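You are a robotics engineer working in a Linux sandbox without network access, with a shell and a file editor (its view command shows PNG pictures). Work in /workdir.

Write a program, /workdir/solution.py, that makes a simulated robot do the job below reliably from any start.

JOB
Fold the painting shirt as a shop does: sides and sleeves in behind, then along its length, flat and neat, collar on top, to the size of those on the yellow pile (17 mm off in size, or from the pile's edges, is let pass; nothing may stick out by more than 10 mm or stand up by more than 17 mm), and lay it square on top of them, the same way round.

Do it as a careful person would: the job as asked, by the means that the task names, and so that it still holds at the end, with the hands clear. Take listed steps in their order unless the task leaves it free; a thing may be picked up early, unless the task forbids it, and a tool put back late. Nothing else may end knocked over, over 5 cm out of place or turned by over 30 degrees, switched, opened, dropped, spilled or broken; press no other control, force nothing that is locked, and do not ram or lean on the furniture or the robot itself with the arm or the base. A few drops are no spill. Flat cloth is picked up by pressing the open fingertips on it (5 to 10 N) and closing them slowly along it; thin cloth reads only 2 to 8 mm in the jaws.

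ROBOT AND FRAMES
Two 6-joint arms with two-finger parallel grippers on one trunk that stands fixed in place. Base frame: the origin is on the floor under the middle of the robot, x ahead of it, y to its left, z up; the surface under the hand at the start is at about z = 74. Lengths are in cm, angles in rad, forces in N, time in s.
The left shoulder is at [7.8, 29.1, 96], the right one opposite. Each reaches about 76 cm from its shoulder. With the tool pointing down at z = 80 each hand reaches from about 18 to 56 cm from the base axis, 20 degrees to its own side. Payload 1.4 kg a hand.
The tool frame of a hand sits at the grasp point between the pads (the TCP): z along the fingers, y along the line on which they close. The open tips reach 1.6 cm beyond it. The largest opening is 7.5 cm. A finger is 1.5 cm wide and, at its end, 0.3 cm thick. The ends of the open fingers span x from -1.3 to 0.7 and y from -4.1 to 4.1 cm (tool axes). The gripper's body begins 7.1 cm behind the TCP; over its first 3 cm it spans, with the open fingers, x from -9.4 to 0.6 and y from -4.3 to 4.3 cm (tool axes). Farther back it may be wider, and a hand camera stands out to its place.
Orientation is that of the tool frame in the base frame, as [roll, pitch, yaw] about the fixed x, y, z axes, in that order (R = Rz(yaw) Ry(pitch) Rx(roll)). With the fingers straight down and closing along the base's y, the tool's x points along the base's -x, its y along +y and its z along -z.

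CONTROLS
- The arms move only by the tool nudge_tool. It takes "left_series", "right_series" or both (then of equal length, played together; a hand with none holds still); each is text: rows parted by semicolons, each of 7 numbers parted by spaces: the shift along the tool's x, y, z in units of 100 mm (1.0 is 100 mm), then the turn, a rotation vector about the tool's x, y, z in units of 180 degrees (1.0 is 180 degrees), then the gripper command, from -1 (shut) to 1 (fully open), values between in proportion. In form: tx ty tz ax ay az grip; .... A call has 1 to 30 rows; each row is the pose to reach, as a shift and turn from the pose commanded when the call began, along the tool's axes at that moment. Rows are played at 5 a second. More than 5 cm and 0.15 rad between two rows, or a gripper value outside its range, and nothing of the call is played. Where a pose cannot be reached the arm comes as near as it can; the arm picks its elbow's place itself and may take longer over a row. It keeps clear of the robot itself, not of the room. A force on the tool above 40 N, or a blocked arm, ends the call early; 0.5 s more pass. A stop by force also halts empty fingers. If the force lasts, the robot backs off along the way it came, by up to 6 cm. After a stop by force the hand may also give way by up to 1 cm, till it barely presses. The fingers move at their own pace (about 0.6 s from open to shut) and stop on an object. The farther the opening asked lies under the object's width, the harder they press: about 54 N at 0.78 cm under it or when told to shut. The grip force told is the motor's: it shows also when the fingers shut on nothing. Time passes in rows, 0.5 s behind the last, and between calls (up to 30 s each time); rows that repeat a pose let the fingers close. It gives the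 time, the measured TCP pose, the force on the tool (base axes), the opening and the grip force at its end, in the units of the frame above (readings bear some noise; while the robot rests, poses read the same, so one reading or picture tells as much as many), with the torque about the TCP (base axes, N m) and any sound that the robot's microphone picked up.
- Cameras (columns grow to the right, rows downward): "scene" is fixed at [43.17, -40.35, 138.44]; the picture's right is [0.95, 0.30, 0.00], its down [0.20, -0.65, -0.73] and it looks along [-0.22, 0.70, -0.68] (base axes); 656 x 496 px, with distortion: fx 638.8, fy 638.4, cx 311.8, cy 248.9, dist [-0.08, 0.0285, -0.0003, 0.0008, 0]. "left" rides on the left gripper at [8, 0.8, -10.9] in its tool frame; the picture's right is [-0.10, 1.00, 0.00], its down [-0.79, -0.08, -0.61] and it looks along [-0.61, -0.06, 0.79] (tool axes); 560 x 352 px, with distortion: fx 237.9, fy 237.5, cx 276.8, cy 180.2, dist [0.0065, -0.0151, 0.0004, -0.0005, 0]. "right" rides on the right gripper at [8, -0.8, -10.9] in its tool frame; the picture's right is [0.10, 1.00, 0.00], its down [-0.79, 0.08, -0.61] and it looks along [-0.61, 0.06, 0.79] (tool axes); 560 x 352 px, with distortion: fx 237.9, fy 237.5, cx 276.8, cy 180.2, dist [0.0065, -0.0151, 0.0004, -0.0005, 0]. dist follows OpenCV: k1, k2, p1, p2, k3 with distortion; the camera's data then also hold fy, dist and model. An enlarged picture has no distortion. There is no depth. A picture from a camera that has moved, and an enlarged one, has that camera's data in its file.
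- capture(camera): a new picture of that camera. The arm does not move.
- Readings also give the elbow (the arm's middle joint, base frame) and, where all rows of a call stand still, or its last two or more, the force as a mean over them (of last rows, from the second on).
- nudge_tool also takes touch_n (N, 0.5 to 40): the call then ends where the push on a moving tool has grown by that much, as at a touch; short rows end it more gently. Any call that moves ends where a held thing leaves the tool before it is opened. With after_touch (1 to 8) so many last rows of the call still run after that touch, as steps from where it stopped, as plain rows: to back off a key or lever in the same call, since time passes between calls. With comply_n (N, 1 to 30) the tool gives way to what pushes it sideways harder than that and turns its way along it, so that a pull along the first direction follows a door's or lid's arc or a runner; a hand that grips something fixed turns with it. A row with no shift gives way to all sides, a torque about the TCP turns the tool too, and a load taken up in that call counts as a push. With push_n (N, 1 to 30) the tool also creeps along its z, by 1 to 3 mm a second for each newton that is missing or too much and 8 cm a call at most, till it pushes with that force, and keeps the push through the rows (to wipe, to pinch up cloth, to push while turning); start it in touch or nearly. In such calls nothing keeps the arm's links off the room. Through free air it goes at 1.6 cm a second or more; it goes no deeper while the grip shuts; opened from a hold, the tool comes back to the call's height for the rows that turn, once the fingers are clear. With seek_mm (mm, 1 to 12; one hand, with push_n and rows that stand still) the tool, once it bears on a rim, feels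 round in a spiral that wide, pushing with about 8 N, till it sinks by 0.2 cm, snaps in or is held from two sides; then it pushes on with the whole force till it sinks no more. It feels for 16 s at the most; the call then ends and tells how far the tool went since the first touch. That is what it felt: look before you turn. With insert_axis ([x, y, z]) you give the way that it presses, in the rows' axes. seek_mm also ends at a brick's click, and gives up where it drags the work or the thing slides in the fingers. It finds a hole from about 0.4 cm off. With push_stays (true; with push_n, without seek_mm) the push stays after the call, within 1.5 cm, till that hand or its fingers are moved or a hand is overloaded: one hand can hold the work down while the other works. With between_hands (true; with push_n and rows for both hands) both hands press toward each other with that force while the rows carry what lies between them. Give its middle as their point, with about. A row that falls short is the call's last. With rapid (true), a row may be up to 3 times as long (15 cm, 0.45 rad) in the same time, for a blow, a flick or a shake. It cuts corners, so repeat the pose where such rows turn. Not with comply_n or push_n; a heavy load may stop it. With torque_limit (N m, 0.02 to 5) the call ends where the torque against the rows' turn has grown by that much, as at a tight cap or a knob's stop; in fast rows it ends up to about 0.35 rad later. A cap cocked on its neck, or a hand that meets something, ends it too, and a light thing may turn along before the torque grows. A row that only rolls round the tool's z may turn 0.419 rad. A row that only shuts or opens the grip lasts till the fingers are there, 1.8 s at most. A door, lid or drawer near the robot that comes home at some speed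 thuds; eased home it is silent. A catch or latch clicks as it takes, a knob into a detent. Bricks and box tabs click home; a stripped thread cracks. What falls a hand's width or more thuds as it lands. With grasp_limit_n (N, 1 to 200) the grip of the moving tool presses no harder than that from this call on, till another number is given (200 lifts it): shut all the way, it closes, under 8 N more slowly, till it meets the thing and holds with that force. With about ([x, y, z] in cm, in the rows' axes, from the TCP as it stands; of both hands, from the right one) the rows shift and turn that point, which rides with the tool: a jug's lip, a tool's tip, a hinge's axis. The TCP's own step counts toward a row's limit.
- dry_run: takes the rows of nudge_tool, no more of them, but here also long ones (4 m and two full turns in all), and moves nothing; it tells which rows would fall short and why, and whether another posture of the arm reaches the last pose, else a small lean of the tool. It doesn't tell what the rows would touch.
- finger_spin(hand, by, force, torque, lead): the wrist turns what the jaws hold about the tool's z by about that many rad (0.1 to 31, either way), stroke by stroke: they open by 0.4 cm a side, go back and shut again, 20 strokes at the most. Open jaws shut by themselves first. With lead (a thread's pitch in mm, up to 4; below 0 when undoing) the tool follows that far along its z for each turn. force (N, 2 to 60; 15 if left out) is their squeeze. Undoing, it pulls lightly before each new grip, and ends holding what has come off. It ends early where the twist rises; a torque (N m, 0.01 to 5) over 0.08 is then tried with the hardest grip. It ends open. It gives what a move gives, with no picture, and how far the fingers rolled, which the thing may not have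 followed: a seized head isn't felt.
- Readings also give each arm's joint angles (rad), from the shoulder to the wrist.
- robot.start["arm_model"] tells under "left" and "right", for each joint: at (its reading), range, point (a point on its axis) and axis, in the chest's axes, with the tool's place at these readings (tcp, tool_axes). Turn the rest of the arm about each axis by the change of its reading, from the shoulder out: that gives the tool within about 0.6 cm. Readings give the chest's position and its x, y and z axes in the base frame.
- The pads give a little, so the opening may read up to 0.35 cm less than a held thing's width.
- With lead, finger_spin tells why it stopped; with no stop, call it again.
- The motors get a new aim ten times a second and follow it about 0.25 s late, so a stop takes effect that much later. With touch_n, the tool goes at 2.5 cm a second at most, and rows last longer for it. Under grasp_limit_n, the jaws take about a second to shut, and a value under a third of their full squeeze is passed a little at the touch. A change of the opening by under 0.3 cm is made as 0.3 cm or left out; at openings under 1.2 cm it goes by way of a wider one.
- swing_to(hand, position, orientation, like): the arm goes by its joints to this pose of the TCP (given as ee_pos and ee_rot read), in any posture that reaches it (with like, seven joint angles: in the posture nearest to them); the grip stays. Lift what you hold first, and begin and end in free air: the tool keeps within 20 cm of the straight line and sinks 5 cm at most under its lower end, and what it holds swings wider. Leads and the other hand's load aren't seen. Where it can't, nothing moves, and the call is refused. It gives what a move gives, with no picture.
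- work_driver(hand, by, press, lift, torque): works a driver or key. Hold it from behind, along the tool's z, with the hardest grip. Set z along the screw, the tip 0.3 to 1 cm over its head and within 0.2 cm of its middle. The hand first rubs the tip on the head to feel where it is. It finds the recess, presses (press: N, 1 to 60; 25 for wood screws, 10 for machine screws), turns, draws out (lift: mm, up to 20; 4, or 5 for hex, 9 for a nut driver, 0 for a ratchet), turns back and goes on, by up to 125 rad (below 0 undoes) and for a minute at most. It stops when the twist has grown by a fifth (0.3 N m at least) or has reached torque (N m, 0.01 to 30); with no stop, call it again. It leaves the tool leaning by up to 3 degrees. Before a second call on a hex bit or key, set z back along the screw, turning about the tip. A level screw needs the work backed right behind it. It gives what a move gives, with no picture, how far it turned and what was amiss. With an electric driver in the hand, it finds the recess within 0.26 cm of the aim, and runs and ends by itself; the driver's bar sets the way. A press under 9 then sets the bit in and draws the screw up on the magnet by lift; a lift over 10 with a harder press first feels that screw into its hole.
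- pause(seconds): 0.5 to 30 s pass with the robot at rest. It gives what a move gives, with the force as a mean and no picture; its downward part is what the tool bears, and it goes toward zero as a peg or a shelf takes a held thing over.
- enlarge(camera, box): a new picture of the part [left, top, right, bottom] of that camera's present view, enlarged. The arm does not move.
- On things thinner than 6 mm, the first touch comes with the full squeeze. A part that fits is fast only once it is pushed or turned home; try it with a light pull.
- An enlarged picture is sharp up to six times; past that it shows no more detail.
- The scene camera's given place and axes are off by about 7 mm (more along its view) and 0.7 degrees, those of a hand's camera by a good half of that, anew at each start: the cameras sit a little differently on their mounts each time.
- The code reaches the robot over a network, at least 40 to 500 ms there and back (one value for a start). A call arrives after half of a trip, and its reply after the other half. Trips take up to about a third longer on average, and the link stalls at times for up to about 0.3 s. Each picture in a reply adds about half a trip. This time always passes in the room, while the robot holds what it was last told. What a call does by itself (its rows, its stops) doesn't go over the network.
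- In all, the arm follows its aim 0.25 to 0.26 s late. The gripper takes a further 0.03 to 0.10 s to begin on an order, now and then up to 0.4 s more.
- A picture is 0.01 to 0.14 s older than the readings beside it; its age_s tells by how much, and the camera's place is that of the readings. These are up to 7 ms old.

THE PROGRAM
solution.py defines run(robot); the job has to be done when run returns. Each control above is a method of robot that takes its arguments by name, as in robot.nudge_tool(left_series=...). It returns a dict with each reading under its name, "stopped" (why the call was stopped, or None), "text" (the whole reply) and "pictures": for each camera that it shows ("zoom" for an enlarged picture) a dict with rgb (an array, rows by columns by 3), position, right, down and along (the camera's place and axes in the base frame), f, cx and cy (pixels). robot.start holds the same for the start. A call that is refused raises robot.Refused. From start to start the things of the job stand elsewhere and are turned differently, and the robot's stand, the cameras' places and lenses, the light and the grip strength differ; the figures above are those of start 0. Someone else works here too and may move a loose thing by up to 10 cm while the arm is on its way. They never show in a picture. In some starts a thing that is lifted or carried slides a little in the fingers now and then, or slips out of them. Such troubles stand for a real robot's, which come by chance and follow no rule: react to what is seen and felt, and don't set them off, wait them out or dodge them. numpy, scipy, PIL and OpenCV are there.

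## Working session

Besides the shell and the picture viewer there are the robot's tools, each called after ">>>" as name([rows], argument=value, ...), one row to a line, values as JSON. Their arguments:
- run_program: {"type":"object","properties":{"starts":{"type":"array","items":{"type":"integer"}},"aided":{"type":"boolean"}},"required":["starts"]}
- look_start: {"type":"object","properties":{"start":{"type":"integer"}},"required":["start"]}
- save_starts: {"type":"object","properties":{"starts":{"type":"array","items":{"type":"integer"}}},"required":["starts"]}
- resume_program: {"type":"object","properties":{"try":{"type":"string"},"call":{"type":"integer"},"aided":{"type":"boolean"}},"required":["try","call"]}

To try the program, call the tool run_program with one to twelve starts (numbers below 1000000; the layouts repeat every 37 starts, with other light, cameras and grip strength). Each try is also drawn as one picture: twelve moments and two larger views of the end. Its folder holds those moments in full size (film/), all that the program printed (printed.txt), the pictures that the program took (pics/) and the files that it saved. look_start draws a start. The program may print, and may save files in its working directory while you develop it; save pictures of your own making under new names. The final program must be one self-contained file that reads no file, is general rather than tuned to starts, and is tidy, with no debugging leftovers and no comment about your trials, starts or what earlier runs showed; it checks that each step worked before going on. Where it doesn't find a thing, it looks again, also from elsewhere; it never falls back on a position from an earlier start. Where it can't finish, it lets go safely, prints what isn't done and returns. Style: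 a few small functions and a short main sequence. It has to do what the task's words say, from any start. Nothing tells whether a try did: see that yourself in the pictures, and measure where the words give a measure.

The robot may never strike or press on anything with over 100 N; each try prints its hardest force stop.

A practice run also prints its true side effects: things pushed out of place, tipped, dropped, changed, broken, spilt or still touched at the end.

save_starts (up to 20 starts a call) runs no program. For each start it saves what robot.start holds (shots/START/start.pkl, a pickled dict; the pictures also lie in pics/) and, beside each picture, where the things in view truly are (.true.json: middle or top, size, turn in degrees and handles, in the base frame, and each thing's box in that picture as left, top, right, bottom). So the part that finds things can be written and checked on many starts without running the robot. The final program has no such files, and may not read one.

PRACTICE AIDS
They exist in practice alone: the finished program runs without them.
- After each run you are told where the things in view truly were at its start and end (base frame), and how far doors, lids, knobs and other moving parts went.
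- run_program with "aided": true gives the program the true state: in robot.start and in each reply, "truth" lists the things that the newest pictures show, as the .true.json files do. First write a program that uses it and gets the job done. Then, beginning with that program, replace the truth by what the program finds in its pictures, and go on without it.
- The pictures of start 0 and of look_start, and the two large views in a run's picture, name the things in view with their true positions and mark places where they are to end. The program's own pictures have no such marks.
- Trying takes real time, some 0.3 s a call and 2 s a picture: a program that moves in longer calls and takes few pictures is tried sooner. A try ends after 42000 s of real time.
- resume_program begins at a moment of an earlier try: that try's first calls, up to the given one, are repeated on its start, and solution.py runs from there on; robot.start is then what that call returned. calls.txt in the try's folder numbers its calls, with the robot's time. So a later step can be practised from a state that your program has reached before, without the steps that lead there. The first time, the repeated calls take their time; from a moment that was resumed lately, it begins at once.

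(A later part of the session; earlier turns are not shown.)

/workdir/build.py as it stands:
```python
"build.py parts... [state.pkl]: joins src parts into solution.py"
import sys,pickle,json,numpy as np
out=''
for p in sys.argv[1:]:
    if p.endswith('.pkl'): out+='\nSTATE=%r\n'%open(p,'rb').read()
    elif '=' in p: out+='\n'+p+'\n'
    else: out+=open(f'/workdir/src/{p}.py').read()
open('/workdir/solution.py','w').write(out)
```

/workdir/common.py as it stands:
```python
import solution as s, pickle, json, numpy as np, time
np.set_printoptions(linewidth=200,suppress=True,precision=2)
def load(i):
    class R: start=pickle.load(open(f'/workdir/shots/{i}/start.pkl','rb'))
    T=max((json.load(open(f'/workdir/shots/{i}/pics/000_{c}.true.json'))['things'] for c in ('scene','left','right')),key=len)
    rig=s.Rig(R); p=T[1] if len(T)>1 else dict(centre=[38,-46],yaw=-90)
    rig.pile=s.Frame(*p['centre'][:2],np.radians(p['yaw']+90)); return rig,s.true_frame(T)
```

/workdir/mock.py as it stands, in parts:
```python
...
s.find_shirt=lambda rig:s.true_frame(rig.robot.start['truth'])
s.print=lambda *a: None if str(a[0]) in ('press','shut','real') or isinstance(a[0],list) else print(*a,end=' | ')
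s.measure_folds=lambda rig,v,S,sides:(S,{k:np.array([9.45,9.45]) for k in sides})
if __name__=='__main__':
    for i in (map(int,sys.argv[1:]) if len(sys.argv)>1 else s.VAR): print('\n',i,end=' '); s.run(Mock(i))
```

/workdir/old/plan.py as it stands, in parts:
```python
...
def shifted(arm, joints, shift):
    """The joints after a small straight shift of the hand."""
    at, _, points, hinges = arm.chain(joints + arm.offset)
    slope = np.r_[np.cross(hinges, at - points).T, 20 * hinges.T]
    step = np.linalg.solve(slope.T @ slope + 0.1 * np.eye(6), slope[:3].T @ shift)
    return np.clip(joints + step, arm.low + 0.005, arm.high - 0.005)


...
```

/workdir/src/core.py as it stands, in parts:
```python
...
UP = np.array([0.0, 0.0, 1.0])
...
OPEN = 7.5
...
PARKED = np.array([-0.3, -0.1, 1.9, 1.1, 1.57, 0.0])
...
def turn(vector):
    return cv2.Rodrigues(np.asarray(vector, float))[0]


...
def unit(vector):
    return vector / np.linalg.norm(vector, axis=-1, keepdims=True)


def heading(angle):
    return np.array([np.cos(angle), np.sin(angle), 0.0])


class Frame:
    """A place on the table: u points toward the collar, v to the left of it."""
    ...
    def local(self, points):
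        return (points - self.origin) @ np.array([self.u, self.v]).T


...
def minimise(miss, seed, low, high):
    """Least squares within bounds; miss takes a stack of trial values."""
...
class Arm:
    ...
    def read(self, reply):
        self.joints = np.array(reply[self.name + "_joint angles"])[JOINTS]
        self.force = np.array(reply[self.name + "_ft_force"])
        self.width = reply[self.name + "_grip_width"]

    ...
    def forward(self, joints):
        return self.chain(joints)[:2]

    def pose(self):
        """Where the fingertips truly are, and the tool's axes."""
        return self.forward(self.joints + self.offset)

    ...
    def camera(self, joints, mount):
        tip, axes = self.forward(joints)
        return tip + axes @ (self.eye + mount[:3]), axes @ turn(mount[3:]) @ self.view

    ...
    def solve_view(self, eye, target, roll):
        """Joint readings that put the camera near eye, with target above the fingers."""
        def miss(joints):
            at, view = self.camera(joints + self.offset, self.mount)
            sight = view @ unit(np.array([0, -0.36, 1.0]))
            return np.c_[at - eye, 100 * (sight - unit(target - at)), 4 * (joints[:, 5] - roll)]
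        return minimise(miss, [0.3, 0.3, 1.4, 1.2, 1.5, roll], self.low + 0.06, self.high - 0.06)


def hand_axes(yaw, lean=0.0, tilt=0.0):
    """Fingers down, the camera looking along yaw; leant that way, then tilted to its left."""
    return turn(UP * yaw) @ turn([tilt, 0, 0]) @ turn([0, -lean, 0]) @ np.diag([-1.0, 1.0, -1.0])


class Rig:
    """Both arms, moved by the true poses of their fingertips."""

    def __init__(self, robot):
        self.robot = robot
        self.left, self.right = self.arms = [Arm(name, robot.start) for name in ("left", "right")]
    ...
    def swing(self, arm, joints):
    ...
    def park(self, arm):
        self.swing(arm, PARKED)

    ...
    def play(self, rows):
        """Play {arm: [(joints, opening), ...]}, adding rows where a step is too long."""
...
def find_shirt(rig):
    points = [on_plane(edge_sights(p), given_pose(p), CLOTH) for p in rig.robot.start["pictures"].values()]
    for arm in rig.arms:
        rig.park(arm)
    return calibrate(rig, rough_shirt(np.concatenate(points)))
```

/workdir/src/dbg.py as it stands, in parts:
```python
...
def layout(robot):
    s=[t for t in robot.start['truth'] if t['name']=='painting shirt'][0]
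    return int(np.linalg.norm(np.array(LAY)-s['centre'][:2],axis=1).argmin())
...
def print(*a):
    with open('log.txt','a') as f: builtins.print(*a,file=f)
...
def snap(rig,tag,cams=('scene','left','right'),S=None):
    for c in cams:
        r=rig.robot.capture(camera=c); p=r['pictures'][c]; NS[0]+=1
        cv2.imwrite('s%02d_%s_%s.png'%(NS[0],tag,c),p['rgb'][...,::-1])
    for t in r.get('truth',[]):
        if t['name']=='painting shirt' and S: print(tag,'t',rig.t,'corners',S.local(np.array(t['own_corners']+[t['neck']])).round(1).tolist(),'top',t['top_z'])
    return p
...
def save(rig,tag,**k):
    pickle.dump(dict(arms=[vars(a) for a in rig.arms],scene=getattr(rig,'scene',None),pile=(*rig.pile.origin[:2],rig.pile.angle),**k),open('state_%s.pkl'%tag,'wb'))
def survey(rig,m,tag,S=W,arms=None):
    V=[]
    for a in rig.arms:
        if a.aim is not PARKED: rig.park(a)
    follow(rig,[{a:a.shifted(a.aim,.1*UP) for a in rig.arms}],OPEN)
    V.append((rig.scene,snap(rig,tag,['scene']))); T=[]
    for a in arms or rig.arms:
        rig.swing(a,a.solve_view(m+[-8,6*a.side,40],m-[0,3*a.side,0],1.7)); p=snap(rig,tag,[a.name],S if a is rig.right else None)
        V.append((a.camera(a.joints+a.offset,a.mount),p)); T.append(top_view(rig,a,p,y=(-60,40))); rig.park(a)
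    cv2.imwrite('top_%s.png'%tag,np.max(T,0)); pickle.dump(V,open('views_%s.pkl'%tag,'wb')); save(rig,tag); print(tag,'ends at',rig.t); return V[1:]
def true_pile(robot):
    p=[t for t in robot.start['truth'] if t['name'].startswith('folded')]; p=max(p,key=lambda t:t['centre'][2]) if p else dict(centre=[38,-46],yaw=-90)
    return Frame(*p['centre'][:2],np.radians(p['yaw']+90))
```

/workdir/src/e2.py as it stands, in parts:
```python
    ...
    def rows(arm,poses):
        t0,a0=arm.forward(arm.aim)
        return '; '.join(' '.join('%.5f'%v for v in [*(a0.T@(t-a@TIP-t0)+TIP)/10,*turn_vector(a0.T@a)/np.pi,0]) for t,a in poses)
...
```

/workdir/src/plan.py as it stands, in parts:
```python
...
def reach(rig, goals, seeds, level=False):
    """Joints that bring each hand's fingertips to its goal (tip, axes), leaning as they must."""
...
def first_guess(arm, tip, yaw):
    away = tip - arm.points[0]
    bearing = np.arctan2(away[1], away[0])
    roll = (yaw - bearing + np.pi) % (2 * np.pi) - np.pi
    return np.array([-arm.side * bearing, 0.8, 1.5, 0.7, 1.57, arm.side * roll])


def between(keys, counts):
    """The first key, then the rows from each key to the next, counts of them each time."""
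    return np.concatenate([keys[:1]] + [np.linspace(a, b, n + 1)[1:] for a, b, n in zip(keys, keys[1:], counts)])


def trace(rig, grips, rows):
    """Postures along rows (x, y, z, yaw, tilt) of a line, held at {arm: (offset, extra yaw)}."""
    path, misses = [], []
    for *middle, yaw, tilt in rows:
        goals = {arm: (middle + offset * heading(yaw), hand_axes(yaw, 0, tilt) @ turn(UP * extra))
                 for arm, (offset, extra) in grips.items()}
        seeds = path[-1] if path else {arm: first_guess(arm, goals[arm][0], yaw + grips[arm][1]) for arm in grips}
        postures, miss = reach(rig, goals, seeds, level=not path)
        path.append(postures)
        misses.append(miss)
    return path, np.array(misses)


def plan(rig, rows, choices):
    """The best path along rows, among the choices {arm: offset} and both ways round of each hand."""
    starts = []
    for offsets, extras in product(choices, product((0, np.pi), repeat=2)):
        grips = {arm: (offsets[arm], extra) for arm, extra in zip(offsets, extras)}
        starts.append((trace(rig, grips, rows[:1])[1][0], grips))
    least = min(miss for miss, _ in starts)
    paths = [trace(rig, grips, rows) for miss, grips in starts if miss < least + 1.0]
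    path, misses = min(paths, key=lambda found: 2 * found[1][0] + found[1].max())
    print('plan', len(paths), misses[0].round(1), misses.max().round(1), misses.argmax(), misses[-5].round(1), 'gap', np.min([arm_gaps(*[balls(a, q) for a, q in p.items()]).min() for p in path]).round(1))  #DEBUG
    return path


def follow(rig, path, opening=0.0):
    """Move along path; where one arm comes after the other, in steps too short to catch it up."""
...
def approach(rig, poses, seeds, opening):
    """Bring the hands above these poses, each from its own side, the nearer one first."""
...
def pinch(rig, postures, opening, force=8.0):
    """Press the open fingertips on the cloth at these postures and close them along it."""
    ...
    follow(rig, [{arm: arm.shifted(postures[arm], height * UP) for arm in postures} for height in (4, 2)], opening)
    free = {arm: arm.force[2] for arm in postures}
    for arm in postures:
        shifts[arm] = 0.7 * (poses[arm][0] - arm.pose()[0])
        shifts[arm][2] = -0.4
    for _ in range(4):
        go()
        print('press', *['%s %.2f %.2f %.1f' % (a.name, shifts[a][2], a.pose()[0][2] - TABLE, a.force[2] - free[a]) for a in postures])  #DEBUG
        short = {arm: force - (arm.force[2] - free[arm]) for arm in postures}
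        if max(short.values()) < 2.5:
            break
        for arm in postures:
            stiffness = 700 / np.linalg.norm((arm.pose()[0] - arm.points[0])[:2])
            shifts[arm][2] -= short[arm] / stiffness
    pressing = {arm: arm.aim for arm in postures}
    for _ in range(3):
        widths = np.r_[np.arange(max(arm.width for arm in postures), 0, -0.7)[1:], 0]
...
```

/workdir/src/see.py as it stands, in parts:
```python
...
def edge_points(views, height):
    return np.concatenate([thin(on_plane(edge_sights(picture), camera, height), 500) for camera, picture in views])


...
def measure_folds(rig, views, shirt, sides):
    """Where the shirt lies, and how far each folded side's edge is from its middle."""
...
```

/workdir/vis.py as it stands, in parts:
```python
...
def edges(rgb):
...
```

View /workdir/pics/m.png

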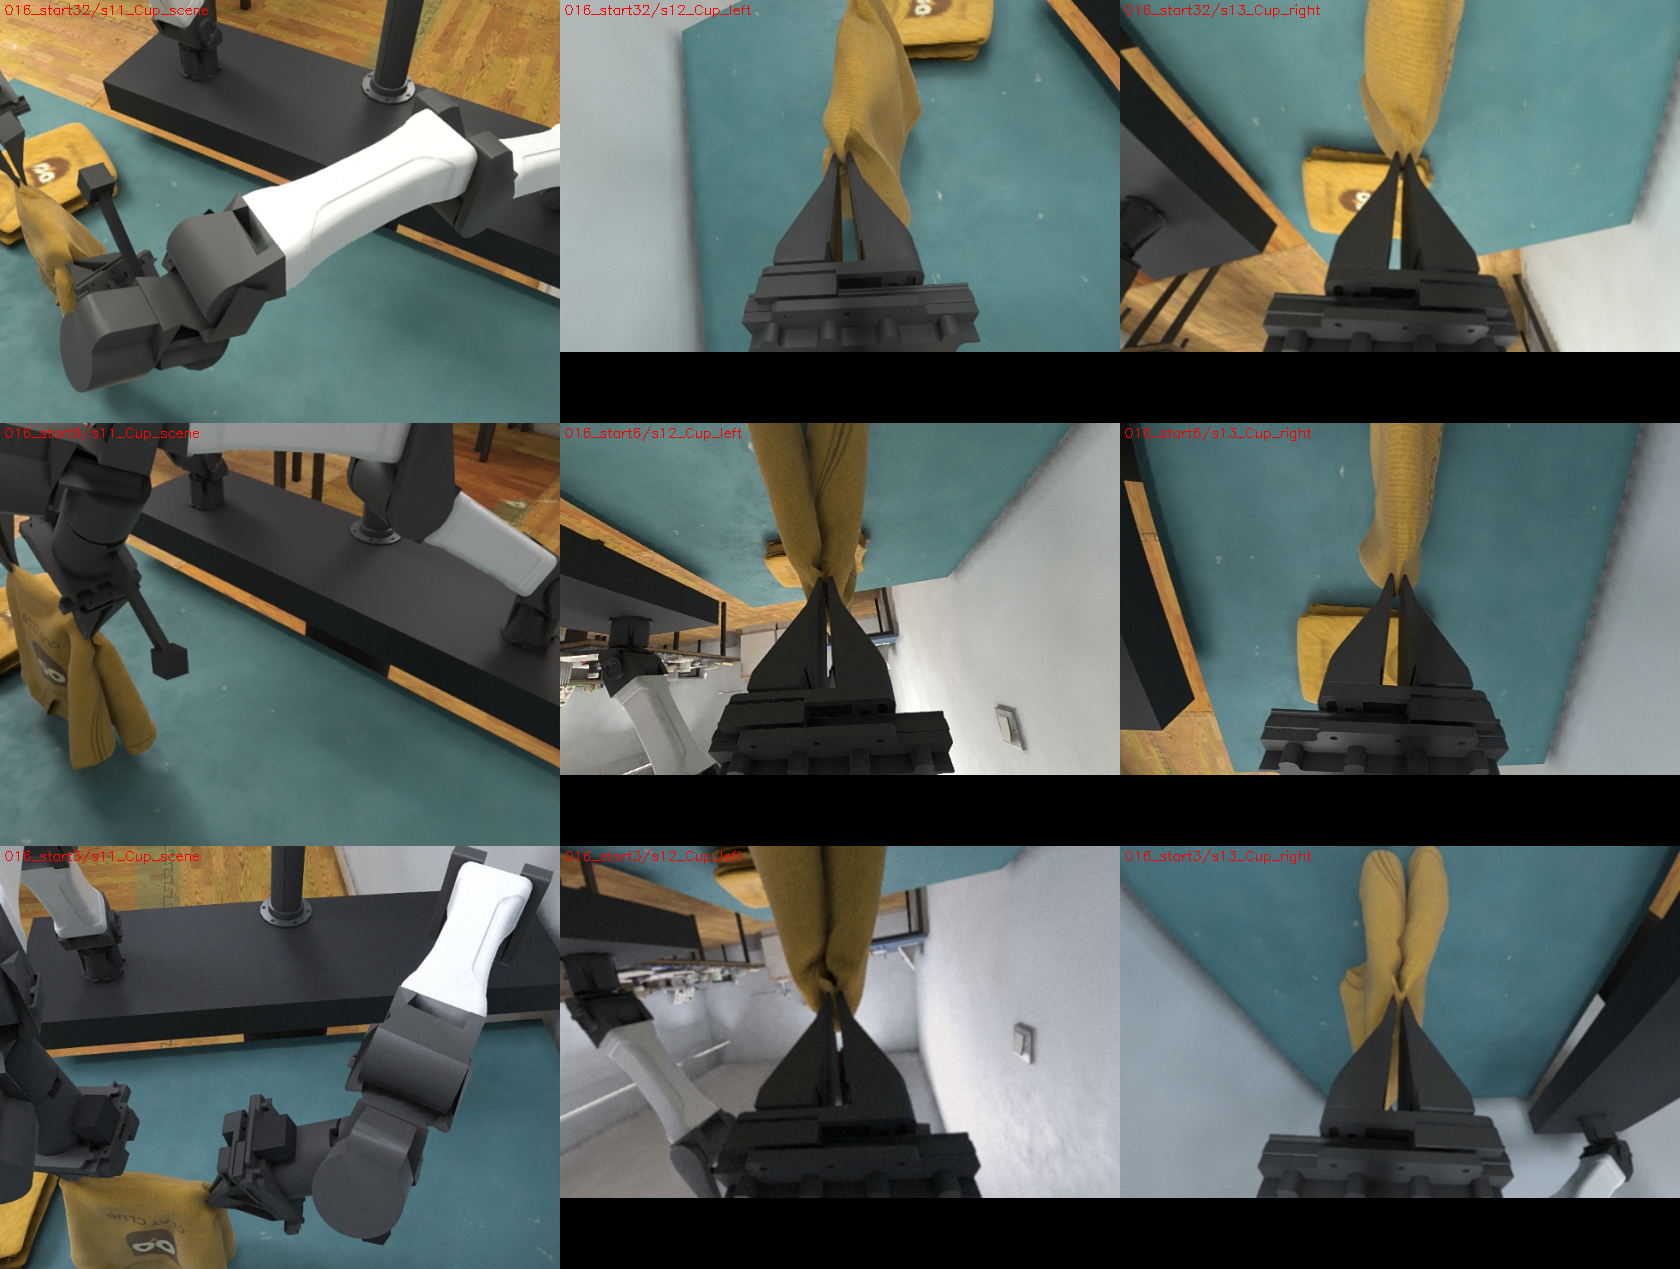

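```bash
cd /workdir && nproc; which gcc g++ cc clang; python -c "import numba" 2>&1 | tail -1; export OMP_NUM_THREADS=1
python - <<'E'
import re
p='src/core.py'; s=open(p).read()
s=s.replace('''        return minimise(miss, [0.3, 0.3, 1.4, 1.2, 1.5, roll], self.low + 0.06, self.high - 0.06)
''','''        return minimise(miss, [0.3, 0.3, 1.4, 1.2, 1.5, roll], self.low + 0.06, self.high - 0.06)

    def solve_top_view(self, target, bearing, height):
        """Joint readings that put the camera over target, the fingers pointing along bearing."""
        def miss(joints):
            at, view = self.camera(joints + self.offset, self.mount)
            sight = view @ unit(np.array([0, -0.41, 1.0]))
            return np.c_[(at - target - height * UP) * [0.5, 0.5, 1], 100 * (sight - unit(target - at)),
                         40 * view[..., 0] @ heading(bearing), 60 * np.maximum(0.5 - joints[:, 2], 0)]
        away = target - self.points[0]
        seed = [-self.side * np.arctan2(away[1], away[0]), 0.3, 1.2, 0.6, 1.57, 0]
        return minimise(miss, seed, self.low + 0.06, self.high - 0.06)
''')
open(p,'w').write(s)
E
python build.py core plan see dbg e6; cat > t1.py <<'E'
from common import *
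rig,S=load(0)
print(rig.left.low,rig.left.high)
for a,t,b,h in ((rig.right,(43,9,74),1.75,46),(rig.left,(43,9,74),-1.4,46),(rig.right,(49,14,74),1.75,46),(rig.left,(49,14,74),-1.4,46),(rig.right,(33,-36,78),-.4,48),(rig.right,(45,-45,78),-.4,48),(rig.right,(33,-36,78),1.2,44),(rig.right,(33,-36,78),-1.9,44),(rig.left,(33,7,78),.2,48),(rig.right,(33,7,78),.2,48)):
    q=a.solve_top_view(np.array(t,float),b,h); e,v=a.camera(q,a.mount); print(a.name,q,e-t,v[:,0]@s.heading(b),a.forward(q)[1][:,2])
E
python t1.py
```

```text
2
ModuleNotFoundError: No module named 'numba'
[-2.58 -1.54  0.03 -1.54  0.03 -2.06] [3.02 2.06 3.05 1.54 3.11 2.06]
right [ 1.01  0.58  0.83  1.48  1.78 -0.72] [-10.52 -15.53  40.92] -0.03702890421938659 [ 0.31  0.1  -0.95]
left [ 0.74  0.36  1.17  1.48  1.77 -0.6 ] [-10.9    8.99  40.96] 0.025456724193695657 [ 0.23  0.06 -0.97]
right [ 0.98  0.73  0.59  1.48  1.8  -0.78] [-13.4  -18.49  40.67] -0.04687468554587924 [ 0.37  0.15 -0.91]
left [ 0.59  0.43  1.08  1.48  1.79 -0.75] [-12.23   7.47  41.49] 0.028854329285942934 [ 0.25  0.09 -0.96]
right [-0.3  -0.02  1.6   1.48  1.53  0.21] [-12.28   3.51  36.17] 0.006848082239726551 [ 0.09  0.01 -1.  ]
right [-0.38  0.22  1.22  1.48  1.57  0.12] [-18.3    7.47  37.46] 0.00318406277073816 [ 0.21 -0.08 -0.97]
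right [ 0.21 -0.09  1.7   1.48  1.81 -0.9 ] [-7.26 -1.33 38.43] -0.01667458315964908 [ 0.1  -0.22 -0.97]
right [ 0.23 -0.1   1.71  1.48  1.82 -0.92] [-7.1  -1.15 38.55] 0.015746030494457237 [ 0.11 -0.23 -0.97]
left [0.43 0.05 1.46 1.48 1.38 0.77] [-12.64   6.48  39.04] -0.031305901679957546 [ 0.06 -0.24 -0.97]
right [0.73 0.27 1.15 1.48 1.38 0.71] [-13.62 -13.68  39.47] 0.04100352822079156 [ 0.06  0.3  -0.95]which: no gcc in (/usr/local/sbin:/usr/local/bin:/usr/sbin:/usr/bin:/sbin:/bin)
which: no g++ in (/usr/local/sbin:/usr/local/bin:/usr/sbin:/usr/bin:/sbin:/bin)
which: no cc in (/usr/local/sbin:/usr/local/bin:/usr/sbin:/usr/bin:/sbin:/bin)
which: no clang in (/usr/local/sbin:/usr/local/bin:/usr/sbin:/usr/bin:/sbin:/bin)
```

```bash
cd /workdir && export OMP_NUM_THREADS=1 && python - <<'E'
p='src/dbg.py'; s=open(p).read()
a=s.index('def survey'); b=s.index('def true_pile')
s=s[:a]+'''def survey(rig,m,tag,S=W,arms=None,bearings=(1.75,)):
    V=[]
    for a in rig.arms:
        if a.aim is not PARKED: rig.park(a)
    follow(rig,[{a:a.shifted(a.aim,.1*UP) for a in rig.arms}],OPEN)
    V.append((rig.scene,snap(rig,tag,['scene'])))
    for a in arms or rig.arms:
        for b in bearings:
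            rig.swing(a,a.solve_top_view(m,b,50)); p=snap(rig,tag,[a.name],S if a is rig.right and b==bearings[0] else None); p['target']=m
            V.append((a.camera(a.joints+a.offset,a.mount),p))
        rig.park(a)
    pickle.dump(V,open('views_%s.pkl'%tag,'wb')); save(rig,tag); print(tag,'ends at',rig.t); return V[1:]
'''+s[b:]
open(p,'w').write(s)
p='src/plan.py'; s=open(p).read()
s=s.replace('''        short = {arm: force''','''        print('defl', *['%s %s %s %s' % (a.name, a.joints.round(3).tolist(), (a.aim - a.joints).round(3).tolist(), a.force.tolist()) for a in postures])  #DEBUG
        short = {arm: force''')
open(p,'w').write(s)
E
cat > src/e7.py <<'E'
def work_place(S,side):
    m=S.at(21.5,0); ang=np.clip(S.angle,.17,.26); x=max(m[0]-4,min(m[0],43))
    T=Frame(*(np.array([x,9+.8*(x-43),0])-21.5*heading(ang))[:2],ang)
    drag=min(side*(T.at(a,0)-S.at(a,0))[1] for a in (0,43))
    return Frame(T.origin[0],T.origin[1]+side*max(0,2-drag),ang)
def side_rows(S,T,side,b,tilt,end,top):
    keys=np.array([[*F.at(0,side*(b-d),h),F.angle,-side*t] for F,d,h,t in
        ((S,0,0,0),(S,2,5,0),(S,11,top-2,0),(T,16,top,0),(T,15.5,14.5,0),(T,6,5.5,tilt*.7),(T,end,1.2,tilt),(T,end-2,4,tilt),(T,end-2,10,tilt/2))])
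    return between(keys,[2,4,2+int(np.linalg.norm(keys[3,:3]-keys[2,:3])/4),1,5,3,2,2])
def side_fold(rig,P,w,F):
    pinch(rig,P[0],w,F)
    follow(rig,P[1:-4]); print([a.width for a in rig.arms]); follow(rig,P[-5:],2.5)
def as_gripped(path):
    def line(p): return unit(np.subtract(*[a.forward(q+a.offset)[0] for a,q in p.items()]))
    off={a:(a.pose()[0]-a.forward(q+a.offset)[0])@line(path[0]) for a,q in path[0].items()}
    return [{a:a.shifted(q,off[a]*line(p)) for a,q in p.items()} for p in path]
def length_fold(rig,S,edges,E,z,w,F,inset,peel):
    e={s:edges[s].mean() for s in edges}; ang=S.angle+(np.diff(edges[1])-np.diff(edges[-1]))[0]/86
    c=S.at(21,(e[1]-e[-1])/2); b=(e[1]+e[-1])/2-inset; A=E.angle-np.pi/2; A0=ang-np.pi/2
    def k(d,h,t): return [*E.at(d-11.45,0,h+z),A,t]
    keys=np.array([[*c,A0,0],[*(c+8*UP+.2*peel*S.u),A0,0],[*(c+(23+z)*UP+peel*S.u),A0,0],k(22,23,0),k(20,18,0),k(7,6,.2),k(2.7,2,.4),k(.7,5,.4),k(.7,10,.2)])
    P=plan(rig,between(keys,[3,5,10,2,6,3,2,2]),[{rig.left:-b,rig.right:b+.5}])
    pinch(rig,P[0],w,F); P=as_gripped(P)
    follow(rig,P[1:9]); snap(rig,'Cup'); print([a.width for a in rig.arms])
    follow(rig,P[9:-4]); print([a.width for a in rig.arms]); follow(rig,P[-5:],3)
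def drag(rig,V,E,tilt,w,lift):
    R=rig.right; q=E.local(edge_points(V,75)); q=q[(abs(q)<14).all(1)]
    bl,br=[np.median(q[(abs(q[:,0])<4)&(q[:,1]*s>0),1]) for s in (1,-1)]; a0=np.median(q[(abs(q[:,1])<6)&(q[:,0]<0),0]); print('packet',bl,br,a0)
    def row(F,a,b,h,w,t=tilt): return [*(F.at(a,b,h)+w/2*(F.v*np.cos(t)+UP*np.sin(t))),F.angle,t,w]
    p=rig.pile; m=a0+12; hw=(bl-br)/2-1.5; t2=max(tilt,.9)
    K=np.array([row(E,m,br-2.5,3,w),row(E,m,br-2,0,w),row(E,m,br+1,-.1,w),row(E,m,br+1,0,0),row(E,m,br,lift,0,t2),row(p,.5,10,lift,0,t2),row(p,.5,-hw+2,lift,0,t2),row(p,.5,-hw,5,0,t2),row(p,.5,-hw,4.8,4,t2),row(p,.5,-hw-5,4.8,4,t2),row(p,.5,-hw-6,14,4,t2)])
    K=between(K,[2,3,6,4,9,9,4,3,4,3]); P=plan(rig,K[:,:5],[{R:0}])
    approach(rig,{R:R.forward(P[0][R]+R.offset)},P[0],w)
    def go(i,j): rig.play({R:[(P[n][R],K[n,5]) for n in range(i,j)]}); print('D',j,R.width,R.pose()[0].round(1),K[j-1,:3].round(1),R.force)
    go(0,6); snap(rig,'Din',['right']); go(6,12); go(12,25); snap(rig,'Dup',['scene','right']); go(25,34); snap(rig,'Don',['scene','right']); go(34,len(P))
# side: b, end | length: opening, force, inset, peel | drag: tilt, opening, lift
VAR={4:(9.5,.5, 7.5,9,4,0, .8,6,8),20:(9.5,.5, 7.5,9,3,0, .5,5,8),22:(9.5,.5, 7.5,14,4,0, 1,6,8),23:(9.5,0, 6,9,4,0, .8,6,11),31:(9.5,0, 6,14,3,0, .5,5,11),32:(9.5,0, 7.5,9,5,0, 1,6,6.5),
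     34:(9,0, 7.5,9,4,12, .8,7.5,8),6:(9,0, 6,9,3,12, .3,5,8),8:(9,0, 7.5,14,2,12, .8,6,6.5),9:(10,.5, 7.5,6,3.5,0, 1,7.5,9),14:(10,.5, 4.5,9,4,0, .8,6,9),3:(10,1, 6,20,3.5,6, .6,6,9)}
def run(robot):
    rig=Rig(robot); v=VAR.get(layout(robot),VAR[32]); print(v); t=time.time(); rig.pile=p=true_pile(robot)
    S=find_shirt(rig); ends=[{rig.left:39.8,rig.right:2.8},{rig.left:2.8,rig.right:39.8}]
    try:
        side=-1 if S.origin[1]>13 and S.origin[0]<26 else 1
        T=work_place(S,side); print('T',side,T.origin[:2].round(1),np.degrees(T.angle).round(1))
        side_fold(rig,plan(rig,side_rows(S,T,side,v[0],.2,v[1],18),ends),4,8)
        S,e=measure_folds(rig,survey(rig,T.at(22,0),'A',T),T,[side])
        side_fold(rig,plan(rig,side_rows(S,S,-side,v[0],.2,v[1],18),ends),4,8)
        S,e=measure_folds(rig,survey(rig,S.at(22,0),'B',S),S,[1,-1])
        E=Frame(37,p.origin[1]+36,p.angle)
        length_fold(rig,S,e,E,0,*v[2:6]); V=survey(rig,E.at(0,0,2),'C',E,bearings=(E.angle,E.angle+1.57))
        drag(rig,V,E,*v[6:]); survey(rig,p.at(0,0,6),'D',p,[rig.right],(p.angle,p.angle+1.57))
    except (Failed,robot.Refused) as e: print('FAIL',e)
    print('real',time.time()-t)
E
sed -i "s/'gap', np.min(\[arm_gaps(\*\[balls(a, q) for a, q in p.items()\]).min() for p in path\]).round(1))/'gap', len(path[0]) > 1 and np.min([arm_gaps(*[balls(a, q) for a, q in p.items()]).min() for p in path]).round(1))/; s/product((0, np.pi), repeat=2)/product((0, np.pi), repeat=len(choices[0]))/" src/plan.py
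cat >> mock.py <<'E'
E
sed -i "s/^if __name__=='__main__':/s.edge_points=lambda V,z:np.array([s.Frame(37,s.PILE.origin[1]+36,s.PILE.angle).at(*ab) for ab in ((0,9),(0,-9),(-11,0))])\n_tp=s.true_pile\ndef tp(r): s.PILE=_tp(r); return s.PILE\ns.true_pile=tp\nif __name__=='__main__':/; s/('press','shut','real')/('press','shut','real','defl','D','packet')/" mock.py
python build.py core plan see dbg e7 && time python mock.py
```

```text
 4 (9.5, 0.5, 7.5, 9, 4, 0, 0.8, 6, 8) | T 1 [24.8 16.6] 9.7 | plan 2 3.3 3.3 0 1.8 gap 2.1 | plan 2 1.0 1.9 10 0.8 gap 2.2 | plan 3 1.0 1.2 31 1.0 gap 4.3 | plan 1 0.2 0.7 47 0.5 gap False | 
 20 (9.5, 0.5, 7.5, 9, 3, 0, 0.5, 5, 8) | T -1 [19.4  3.2] 9.7 | plan 3 0.8 1.4 22 1.2 gap 3.3 | plan 1 0.6 1.0 22 0.8 gap 5.1 | plan 1 0.8 1.0 22 0.8 gap 5.6 | plan 1 0.1 0.5 47 0.3 gap False | 
 22 (9.5, 0.5, 7.5, 14, 4, 0, 1, 6, 8) | T 1 [21.8  5.3] 9.9 | plan 2 0.9 1.2 22 1.0 gap 4.6 | plan 1 0.9 1.3 9 0.9 gap 5.1 | plan 1 4.8 4.8 0 1.7 gap 2.2 | plan 2 0.3 0.7 11 0.1 gap False | 
 23 (9.5, 0, 6, 9, 4, 0, 0.8, 6, 11) | T 1 [21.   4.8] 9.7 | plan 2 0.8 1.2 21 1.0 gap 4.7 | plan 2 0.8 1.2 9 0.8 gap 5.1 | plan 2 5.0 5.0 0 1.4 gap 2.1 | plan 2 0.2 0.3 47 0.0 gap False | 
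 31 (9.5, 0, 6, 14, 3, 0, 0.5, 5, 11) | T 1 [21.8  5.4] 9.7 | plan 2 1.2 1.3 21 1.2 gap 4.1 | plan 1 0.9 1.3 9 0.8 gap 5.2 | plan 1 0.8 1.7 23 0.8 gap 4.5 | plan 1 0.1 0.4 47 0.2 gap False | 
 32 (9.5, 0, 7.5, 9, 5, 0, 1, 6, 6.5) | T 1 [21.9  4.7] 11.4 | plan 1 0.8 1.1 21 1.0 gap 4.7 | plan 1 0.8 1.2 9 0.8 gap 5.4 | plan 1 5.8 5.8 0 1.7 gap 2.1 | plan 1 0.3 0.7 11 0.1 gap False | 
 34 (9, 0, 7.5, 9, 4, 12, 0.8, 7.5, 8) | T 1 [21.   7.8] 13.4 | plan 1 0.7 1.2 21 1.1 gap 4.5 | plan 1 0.7 1.3 9 0.7 gap 5.2 | plan 2 1.1 1.2 8 0.9 gap 5.8 | plan 2 0.2 0.2 47 0.0 gap False | 
 6 (9, 0, 6, 9, 3, 12, 0.3, 5, 8) | T 1 [21.8  8.1] 9.7 | plan 2 1.4 1.5 20 1.3 gap 2.2 | plan 1 0.8 1.4 9 0.8 gap 4.6 | plan 2 0.8 1.2 22 0.8 gap 5.4 | plan 1 0.1 0.4 47 0.3 gap False | 
 8 (9, 0, 7.5, 14, 2, 12, 0.8, 6, 6.5) | T 1 [22.2  3.5] 14.9 | plan 1 0.3 1.0 23 0.7 gap 5.4 | plan 1 0.7 1.1 9 0.8 gap 5.6 | plan 1 1.8 2.1 31 1.4 gap 2.2 | plan 2 0.3 0.3 0 0.0 gap False | 
 9 (10, 0.5, 7.5, 6, 3.5, 0, 1, 7.5, 9) | T 1 [21.8 10.4] 9.7 | plan 2 1.6 1.6 0 1.2 gap 2.5 | plan 1 0.9 1.5 9 0.8 gap 4.6 | plan 2 0.9 1.4 28 1.4 gap 4.7 | plan 2 0.2 0.7 11 0.3 gap False | 
 14 (10, 0.5, 4.5, 9, 4, 0, 0.8, 6, 9) | T 1 [21.9  4.9] 11.1 | plan 1 0.9 1.1 22 1.0 gap 4.6 | plan 1 0.9 1.2 9 0.8 gap 5.3 | plan 1 6.2 6.2 0 1.6 gap 2.1 | plan 2 0.2 0.3 47 0.2 gap False | 
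 3 (10, 1, 6, 20, 3.5, 6, 0.6, 6, 9) | T 1 [20.7  4.5] 9.7 | plan 3 0.9 1.1 23 0.9 gap 4.7 | plan 2 1.0 1.2 9 0.8 gap 4.8 | plan 1 0.8 1.1 22 0.9 gap 5.8 | plan 1 0.2 0.5 47 0.3 gap False | 
real	1m3.531s
user	1m3.475s
sys	0m0.040s
```

```bash
cd /workdir && export OMP_NUM_THREADS=1 && python - <<'E'
p='src/plan.py'; s=open(p).read()
s=s.replace("    away = tip - arm.points[0]\n    bearing","    away = tip - arm.points[0] + [0, 10 * arm.side, 0]\n    bearing")
open(p,'w').write(s)
E
python build.py core plan see dbg e7 && time python mock.py 22 23 32 14 4 26 8| cut -d'|' -f1,3-
```

```text
 22 (9.5, 0.5, 7.5, 14, 4, 0, 1, 6, 8) | plan 2 0.8 1.2 22 1.0 gap 4.7 | plan 1 0.9 1.3 9 0.9 gap 5.1 | plan 3 0.9 1.1 31 0.9 gap 5.4 | plan 1 0.3 0.7 11 0.1 gap False | 
 23 (9.5, 0, 6, 9, 4, 0, 0.8, 6, 11) | plan 2 0.8 1.2 21 1.0 gap 4.6 | plan 2 0.8 1.2 9 0.8 gap 5.2 | plan 2 0.9 1.3 22 1.0 gap 4.9 | plan 1 0.1 0.3 47 0.0 gap False | 
 32 (9.5, 0, 7.5, 9, 5, 0, 1, 6, 6.5) | plan 1 0.7 1.1 21 1.0 gap 4.7 | plan 3 2.5 2.5 0 0.8 gap 2.2 | plan 2 1.1 1.7 29 1.7 gap 3.4 | plan 1 0.3 0.7 11 0.1 gap False | 
 14 (10, 0.5, 4.5, 9, 4, 0, 0.8, 6, 9) | plan 2 0.8 1.1 22 0.9 gap 4.6 | plan 1 0.9 1.2 9 0.8 gap 5.2 | plan 3 0.9 1.1 31 0.9 gap 5.9 | plan 1 0.2 0.3 47 0.2 gap False | 
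 4 (9.5, 0.5, 7.5, 9, 4, 0, 0.8, 6, 8) | plan 2 3.3 4.0 2 1.8 gap 1.9 | plan 2 1.0 1.8 9 0.8 gap 2.2 | plan 3 1.0 1.2 31 1.0 gap 4.3 | plan 1 0.2 0.7 47 0.5 gap False | 
 26 (9.5, 0, 7.5, 9, 5, 0, 1, 6, 6.5) | plan 2 1.4 1.4 0 1.0 gap 3.0 | plan 2 0.8 1.2 9 0.8 gap 5.2 | plan 1 1.2 1.9 33 1.8 gap 3.4 | plan 1 0.2 1.0 47 0.7 gap False | 
 8 (9, 0, 7.5, 14, 2, 12, 0.8, 6, 6.5) | plan 1 0.3 1.0 23 0.7 gap 5.4 | plan 3 2.6 2.6 0 1.7 gap 2.2 | plan 3 0.6 1.2 8 1.0 gap 6.7 | plan 1 0.2 0.2 47 0.0 gap False | 
real	0m47.099s
user	0m47.015s
sys	0m0.048s
```

```bash
cd /workdir && export OMP_NUM_THREADS=1 && python - <<'E'
p='src/plan.py'; s=open(p).read()
s=s.replace("    away = tip - arm.points[0] + [0, 10 * arm.side, 0]\n    bearing","    away = tip - arm.points[0]\n    bearing")
a=s.index('def trace'); b=s.index("    path, misses = min(paths")
s=s[:a]+'''def trace(rig, grips, rows, aside):
    """Postures along rows (x, y, z, yaw, tilt) of a line, held at {arm: (offset, extra yaw)}."""
    path, misses = [], []
    for *middle, yaw, tilt in rows:
        goals = {arm: (middle + offset * heading(yaw), hand_axes(yaw, 0, tilt) @ turn(UP * extra))
                 for arm, (offset, extra) in grips.items()}
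        seeds = path[-1] if path else {
            arm: first_guess(arm, goals[arm][0] + [0, aside * arm.side, 0], yaw + grips[arm][1]) for arm in grips}
        postures, miss = reach(rig, goals, seeds, level=not path)
        path.append(postures)
        misses.append(miss)
    return path, np.array(misses)


def plan(rig, rows, choices):
    """The best path along rows, among the choices {arm: offset} and both ways round of each hand."""
    starts = []
    for offsets, extras in product(choices, product((0, np.pi), repeat=len(choices[0]))):
        grips = {arm: (offsets[arm], extra) for arm, extra in zip(offsets, extras)}
        starts.append((*min((trace(rig, grips, rows[:1], aside)[1][0], aside) for aside in (0, 10)), grips))
    least = min(start[0] for start in starts)
    paths = [trace(rig, grips, rows, aside) for miss, aside, grips in starts if miss < least + 1.0]
'''+s[b:]
open(p,'w').write(s)
E
python build.py core plan see dbg e7 && time python mock.py 32 8| cut -d'|' -f1,3-
```

```text
 32 (9.5, 0, 7.5, 9, 5, 0, 1, 6, 6.5) | plan 1 0.7 1.1 21 1.0 gap 4.7 | plan 1 0.8 1.2 9 0.8 gap 5.4 | plan 2 1.1 1.7 29 1.7 gap 3.4 | plan 1 0.3 0.7 11 0.1 gap False | 
 8 (9, 0, 7.5, 14, 2, 12, 0.8, 6, 6.5) | plan 1 0.3 1.0 23 0.7 gap 5.4 | plan 1 0.7 1.1 9 0.8 gap 5.6 | plan 3 0.6 1.2 8 1.0 gap 6.7 | plan 2 0.2 0.2 47 0.0 gap False | 
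real	0m14.335s
user	0m14.289s
sys	0m0.040s
```

>>> run_program(starts=[4,20,22,23,31,32,34,6,8,9,14,3], aided=true)

```text
start 4: the program ran to its end; ended at 172 s after 120 calls; force stops 0; side effects: none; picture: runs/017_start4/film.png
truly, at the start (base frame, cm): painting shirt middle [51.6, 15.1, 74.2], its own corners (two of the hem, then the upper outer ends) [[28.1, 31.3, 74.2], [28.8, -2.0, 74.2], [63.6, -9.9, 74.3], [62.6, 40.6, 74.3]], the middle of its top edge [71.9, 15.5, 74.2], 100% lying open; folded painting shirt middle [38.6, -28.6, 77.1], turned -60.0 degrees; folded painting shirt middle [39.1, -28.1, 75.0], turned -62.0 degrees
truly, at the end (base frame, cm): painting shirt middle [39.7, -25.7, 79.0], its own corners (two of the hem, then the upper outer ends) [[46.5, -18.7, 76.4], [47.0, -35.3, 79.1], [44.8, -22.5, 79.4], [45.2, -20.3, 78.2]], the middle of its top edge [51.4, -26.9, 76.9], 29% lying open; folded painting shirt middle [40.0, -31.7, 77.1], turned -66.0 degrees; folded painting shirt middle [39.8, -29.4, 75.0], turned -64.0 degrees

start 20: the program ran to its end; ended at 170 s after 119 calls; force stops 0; side effects: none; picture: runs/017_start20/film.png
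truly, at the start (base frame, cm): painting shirt middle [42.2, 13.9, 74.2], its own corners (two of the hem, then the upper outer ends) [[20.3, 32.2, 74.2], [17.9, -1.0, 74.2], [51.8, -12.1, 74.3], [55.5, 38.2, 74.3]], the middle of its top edge [62.4, 12.4, 74.2], 100% lying open; folded painting shirt middle [36.1, -37.0, 77.1], turned -87.0 degrees; folded painting shirt middle [37.2, -36.4, 75.0], turned -90.0 degrees
truly, at the end (base frame, cm): painting shirt middle [38.0, -36.1, 78.8], its own corners (two of the hem, then the upper outer ends) [[46.3, -28.1, 75.9], [45.3, -40.4, 78.5], [42.9, -33.9, 78.0], [45.8, -38.0, 78.5]], the middle of its top edge [48.4, -40.1, 78.0], 27% lying open; folded painting shirt middle [37.5, -38.0, 75.0], turned -89.0 degrees; folded painting shirt middle [38.6, -46.7, 77.1], turned -69.0 degrees

start 22: the program ran to its end; ended at 188 s after 102 calls; force stops 1, the hardest at 40 N; side effects: none; picture: runs/017_start22/film.png
truly, at the start (base frame, cm): painting shirt middle [45.9, 0.9, 74.2], its own corners (two of the hem, then the upper outer ends) [[20.2, 13.3, 74.2], [26.0, -19.5, 74.2], [61.5, -22.0, 74.3], [52.9, 27.7, 74.3]], the middle of its top edge [65.9, 4.4, 74.2], 100% lying open; folded painting shirt middle [32.9, -40.6, 77.1], turned -112.0 degrees; folded painting shirt middle [33.8, -40.2, 75.0], turned -115.0 degrees
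truly, at the end (base frame, cm): painting shirt middle [35.2, -5.4, 75.5], its own corners (two of the hem, then the upper outer ends) [[44.3, -6.8, 74.8], [35.9, -18.8, 75.3], [40.6, -5.5, 75.9], [38.0, -9.2, 74.5]], the middle of its top edge [45.4, -11.4, 74.2], 29% lying open; folded painting shirt middle [33.8, -40.2, 75.0], turned -115.0 degrees; folded painting shirt middle [32.9, -40.6, 77.1], turned -112.0 degrees

start 23: the program ran to its end; ended at 191 s after 117 calls; force stops 0; side effects: none; picture: runs/017_start23/film.png
truly, at the start (base frame, cm): painting shirt middle [43.9, 2.6, 74.2], its own corners (two of the hem, then the upper outer ends) [[18.6, 15.8, 74.2], [23.3, -17.1, 74.2], [58.8, -20.8, 74.3], [51.7, 29.2, 74.3]], the middle of its top edge [64.0, 5.5, 74.2], 100% lying open; folded painting shirt middle [31.0, -32.4, 77.1], turned -90.0 degrees; folded painting shirt middle [32.0, -32.1, 75.0], turned -92.0 degrees
truly, at the end (base frame, cm): painting shirt middle [32.7, -31.0, 79.3], its own corners (two of the hem, then the upper outer ends) [[41.7, -26.3, 78.4], [36.2, -44.3, 79.8], [38.9, -32.6, 79.2], [39.1, -33.3, 78.6]], the middle of its top edge [43.0, -34.8, 77.1], 29% lying open; folded painting shirt middle [31.0, -33.8, 77.1], turned -92.0 degrees; folded painting shirt middle [32.0, -32.4, 75.0], turned -93.0 degrees

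start 31: the program ran to its end; ended at 161 s after 119 calls; force stops 0; side effects: none; picture: runs/017_start31/film.png
truly, at the start (base frame, cm): painting shirt middle [46.0, 4.4, 74.2], its own corners (two of the hem, then the upper outer ends) [[21.5, 19.0, 74.2], [24.4, -14.2, 74.2], [59.6, -19.8, 74.3], [55.3, 30.5, 74.3]], the middle of its top edge [66.2, 6.1, 74.2], 100% lying open; folded painting shirt middle [37.5, -32.8, 77.1], turned -84.0 degrees; folded painting shirt middle [38.7, -32.0, 75.0], turned -87.0 degrees
truly, at the end (base frame, cm): painting shirt middle [38.6, -31.1, 79.1], its own corners (two of the hem, then the upper outer ends) [[47.7, -26.4, 78.3], [43.6, -44.5, 75.4], [45.2, -30.4, 79.7], [44.5, -32.3, 78.7]], the middle of its top edge [49.6, -31.8, 76.7], 33% lying open; folded painting shirt middle [37.5, -32.8, 77.1], turned -84.0 degrees; folded painting shirt middle [38.7, -32.0, 75.0], turned -87.0 degrees

start 32: the program ran to its end; ended at 161 s after 118 calls; force stops 0; side effects: none; picture: runs/017_start32/film.png
truly, at the start (base frame, cm): painting shirt middle [45.7, 1.2, 74.2], its own corners (two of the hem, then the upper outer ends) [[19.7, 13.0, 74.2], [26.3, -19.7, 74.2], [61.9, -21.2, 74.3], [51.9, 28.2, 74.2]], the middle of its top edge [65.6, 5.2, 74.2], 100% lying open; folded painting shirt middle [33.0, -45.5, 77.1], turned -117.0 degrees; folded painting shirt middle [33.8, -45.1, 75.0], turned -119.0 degrees
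truly, at the end (base frame, cm): painting shirt middle [38.9, -38.9, 78.2], its own corners (two of the hem, then the upper outer ends) [[46.4, -30.8, 74.2], [44.9, -38.8, 74.6], [40.7, -45.4, 78.4], [43.1, -33.0, 74.8]], the middle of its top edge [44.2, -50.5, 76.5], 30% lying open; folded painting shirt middle [32.9, -45.4, 77.1], turned -117.0 degrees; folded painting shirt middle [33.8, -45.0, 75.0], turned -120.0 degrees

start 34: the program ran to its end; ended at 189 s after 118 calls; force stops 0; side effects: none; picture: runs/017_start34/film.png
truly, at the start (base frame, cm): painting shirt middle [43.5, 11.2, 74.2], its own corners (two of the hem, then the upper outer ends) [[17.1, 22.0, 74.2], [24.8, -10.4, 74.2], [60.5, -10.8, 74.3], [48.8, 38.4, 74.3]], the middle of its top edge [63.2, 15.8, 74.2], 100% lying open; folded painting shirt middle [34.5, -37.1, 77.1], turned -106.0 degrees; folded painting shirt middle [35.5, -37.1, 75.0], turned -108.0 degrees
truly, at the end (base frame, cm): painting shirt middle [34.3, -35.7, 79.2], its own corners (two of the hem, then the upper outer ends) [[44.2, -31.9, 78.2], [38.2, -46.4, 78.4], [41.6, -39.0, 78.5], [36.6, -40.7, 78.6]], the middle of its top edge [44.5, -40.7, 78.3], 30% lying open; folded painting shirt middle [34.1, -38.8, 77.1], turned -105.0 degrees; folded painting shirt middle [35.5, -37.1, 75.0], turned -108.0 degrees

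start 6: the program ran to its end; ended at 183 s after 120 calls; force stops 0; side effects: none; picture: runs/017_start6/film.png
truly, at the start (base frame, cm): painting shirt middle [46.9, 5.5, 74.2], its own corners (two of the hem, then the upper outer ends) [[24.2, 22.7, 74.2], [23.3, -10.5, 74.2], [57.7, -20.0, 74.3], [59.0, 30.4, 74.3]], the middle of its top edge [67.2, 5.0, 74.2], 100% lying open; folded painting shirt middle [44.1, -38.4, 77.1], turned -95.0 degrees; folded painting shirt middle [45.1, -38.5, 75.0], turned -97.0 degrees
truly, at the end (base frame, cm): painting shirt middle [45.9, -38.1, 79.4], its own corners (two of the hem, then the upper outer ends) [[55.3, -30.7, 76.3], [52.7, -44.0, 79.1], [52.7, -37.5, 79.3], [51.5, -41.3, 78.8]], the middle of its top edge [55.9, -42.7, 76.6], 29% lying open; folded painting shirt middle [44.1, -38.5, 77.1], turned -96.0 degrees; folded painting shirt middle [45.1, -38.5, 75.0], turned -98.0 degrees

start 8: the program ran to its end; ended at 197 s after 104 calls; force stops 1, the hardest at 45 N; side effects: none; picture: runs/017_start8/film.png
truly, at the start (base frame, cm): painting shirt middle [47.2, 1.3, 74.2], its own corners (two of the hem, then the upper outer ends) [[19.1, 6.1, 74.2], [33.6, -23.8, 74.2], [68.5, -16.4, 74.3], [46.5, 29.0, 74.3]], the middle of its top edge [65.4, 10.1, 74.2], 100% lying open; folded painting shirt middle [34.0, -45.3, 77.1], turned -120.0 degrees; folded painting shirt middle [34.8, -45.0, 75.0], turned -123.0 degrees
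truly, at the end (base frame, cm): painting shirt middle [36.5, -6.7, 75.5], its own corners (two of the hem, then the upper outer ends) [[44.8, -6.9, 74.4], [38.8, -17.7, 74.2], [42.4, -11.1, 74.4], [39.0, -12.4, 74.8]], the middle of its top edge [47.6, -10.5, 74.2], 29% lying open; folded painting shirt middle [34.8, -45.0, 75.0], turned -123.0 degrees; folded painting shirt middle [34.0, -45.3, 77.1], turned -120.0 degrees

start 9: the program ran to its end; ended at 205 s after 116 calls; force stops 0; side effects: none; picture: runs/017_start9/film.png
truly, at the start (base frame, cm): painting shirt middle [44.8, 6.5, 74.2], its own corners (two of the hem, then the upper outer ends) [[23.1, 25.0, 74.2], [20.4, -8.2, 74.2], [54.2, -19.5, 74.3], [58.3, 30.8, 74.3]], the middle of its top edge [65.0, 4.9, 74.2], 100% lying open; folded painting shirt middle [33.3, -33.7, 77.1], turned -81.0 degrees; folded painting shirt middle [34.4, -32.6, 75.0], turned -84.0 degrees
truly, at the end (base frame, cm): painting shirt middle [35.6, -32.9, 79.2], its own corners (two of the hem, then the upper outer ends) [[45.8, -25.3, 75.2], [38.4, -45.5, 75.5], [39.9, -32.2, 78.9], [39.1, -30.9, 78.6]], the middle of its top edge [45.8, -35.0, 76.4], 31% lying open; folded painting shirt middle [33.3, -33.7, 77.1], turned -81.0 degrees; folded painting shirt middle [34.4, -32.6, 75.0], turned -84.0 degrees

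start 14: the program ran to its end; ended at 158 s after 120 calls; force stops 0; side effects: none; picture: runs/017_start14/film.png
truly, at the start (base frame, cm): painting shirt middle [47.1, 0.0, 74.2], its own corners (two of the hem, then the upper outer ends) [[21.2, 11.9, 74.2], [27.6, -20.8, 74.2], [63.2, -22.5, 74.3], [53.5, 27.0, 74.3]], the middle of its top edge [67.0, 3.9, 74.2], 100% lying open; folded painting shirt middle [45.3, -45.6, 77.1], turned -114.0 degrees; folded painting shirt middle [46.2, -45.2, 75.0], turned -117.0 degrees
truly, at the end (base frame, cm): painting shirt middle [48.0, -44.5, 79.0], its own corners (two of the hem, then the upper outer ends) [[57.8, -40.8, 77.8], [49.2, -53.7, 78.3], [52.3, -51.1, 78.6], [54.6, -46.1, 78.6]], the middle of its top edge [55.7, -52.3, 77.0], 32% lying open; folded painting shirt middle [45.3, -45.7, 77.1], turned -114.0 degrees; folded painting shirt middle [46.2, -45.2, 75.0], turned -117.0 degrees

start 3: the program ran to its end; ended at 154 s after 107 calls; force stops 1, the hardest at 46 N; side effects: sh tee is still touched; picture: runs/017_start3/film.png
truly, at the start (base frame, cm): painting shirt middle [43.5, -10.2, 74.2], its own corners (two of the hem, then the upper outer ends) [[19.5, 5.2, 74.2], [21.3, -28.1, 74.2], [56.4, -34.7, 74.3], [53.6, 15.7, 74.3]], the middle of its top edge [63.8, -9.0, 74.2], 100% lying open; folded painting shirt middle [36.2, -46.3, 77.1], turned -106.0 degrees; folded painting shirt middle [37.2, -46.2, 75.0], turned -108.0 degrees
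truly, at the end (base frame, cm): painting shirt middle [35.0, -11.1, 75.3], its own corners (two of the hem, then the upper outer ends) [[45.1, -8.7, 74.4], [38.6, -24.9, 75.2], [40.6, -10.7, 75.1], [38.7, -14.9, 74.6]], the middle of its top edge [46.4, -13.6, 74.2], 30% lying open; folded painting shirt middle [37.2, -46.2, 75.0], turned -108.0 degrees; folded painting shirt middle [36.2, -46.3, 77.1], turned -106.0 degrees
```

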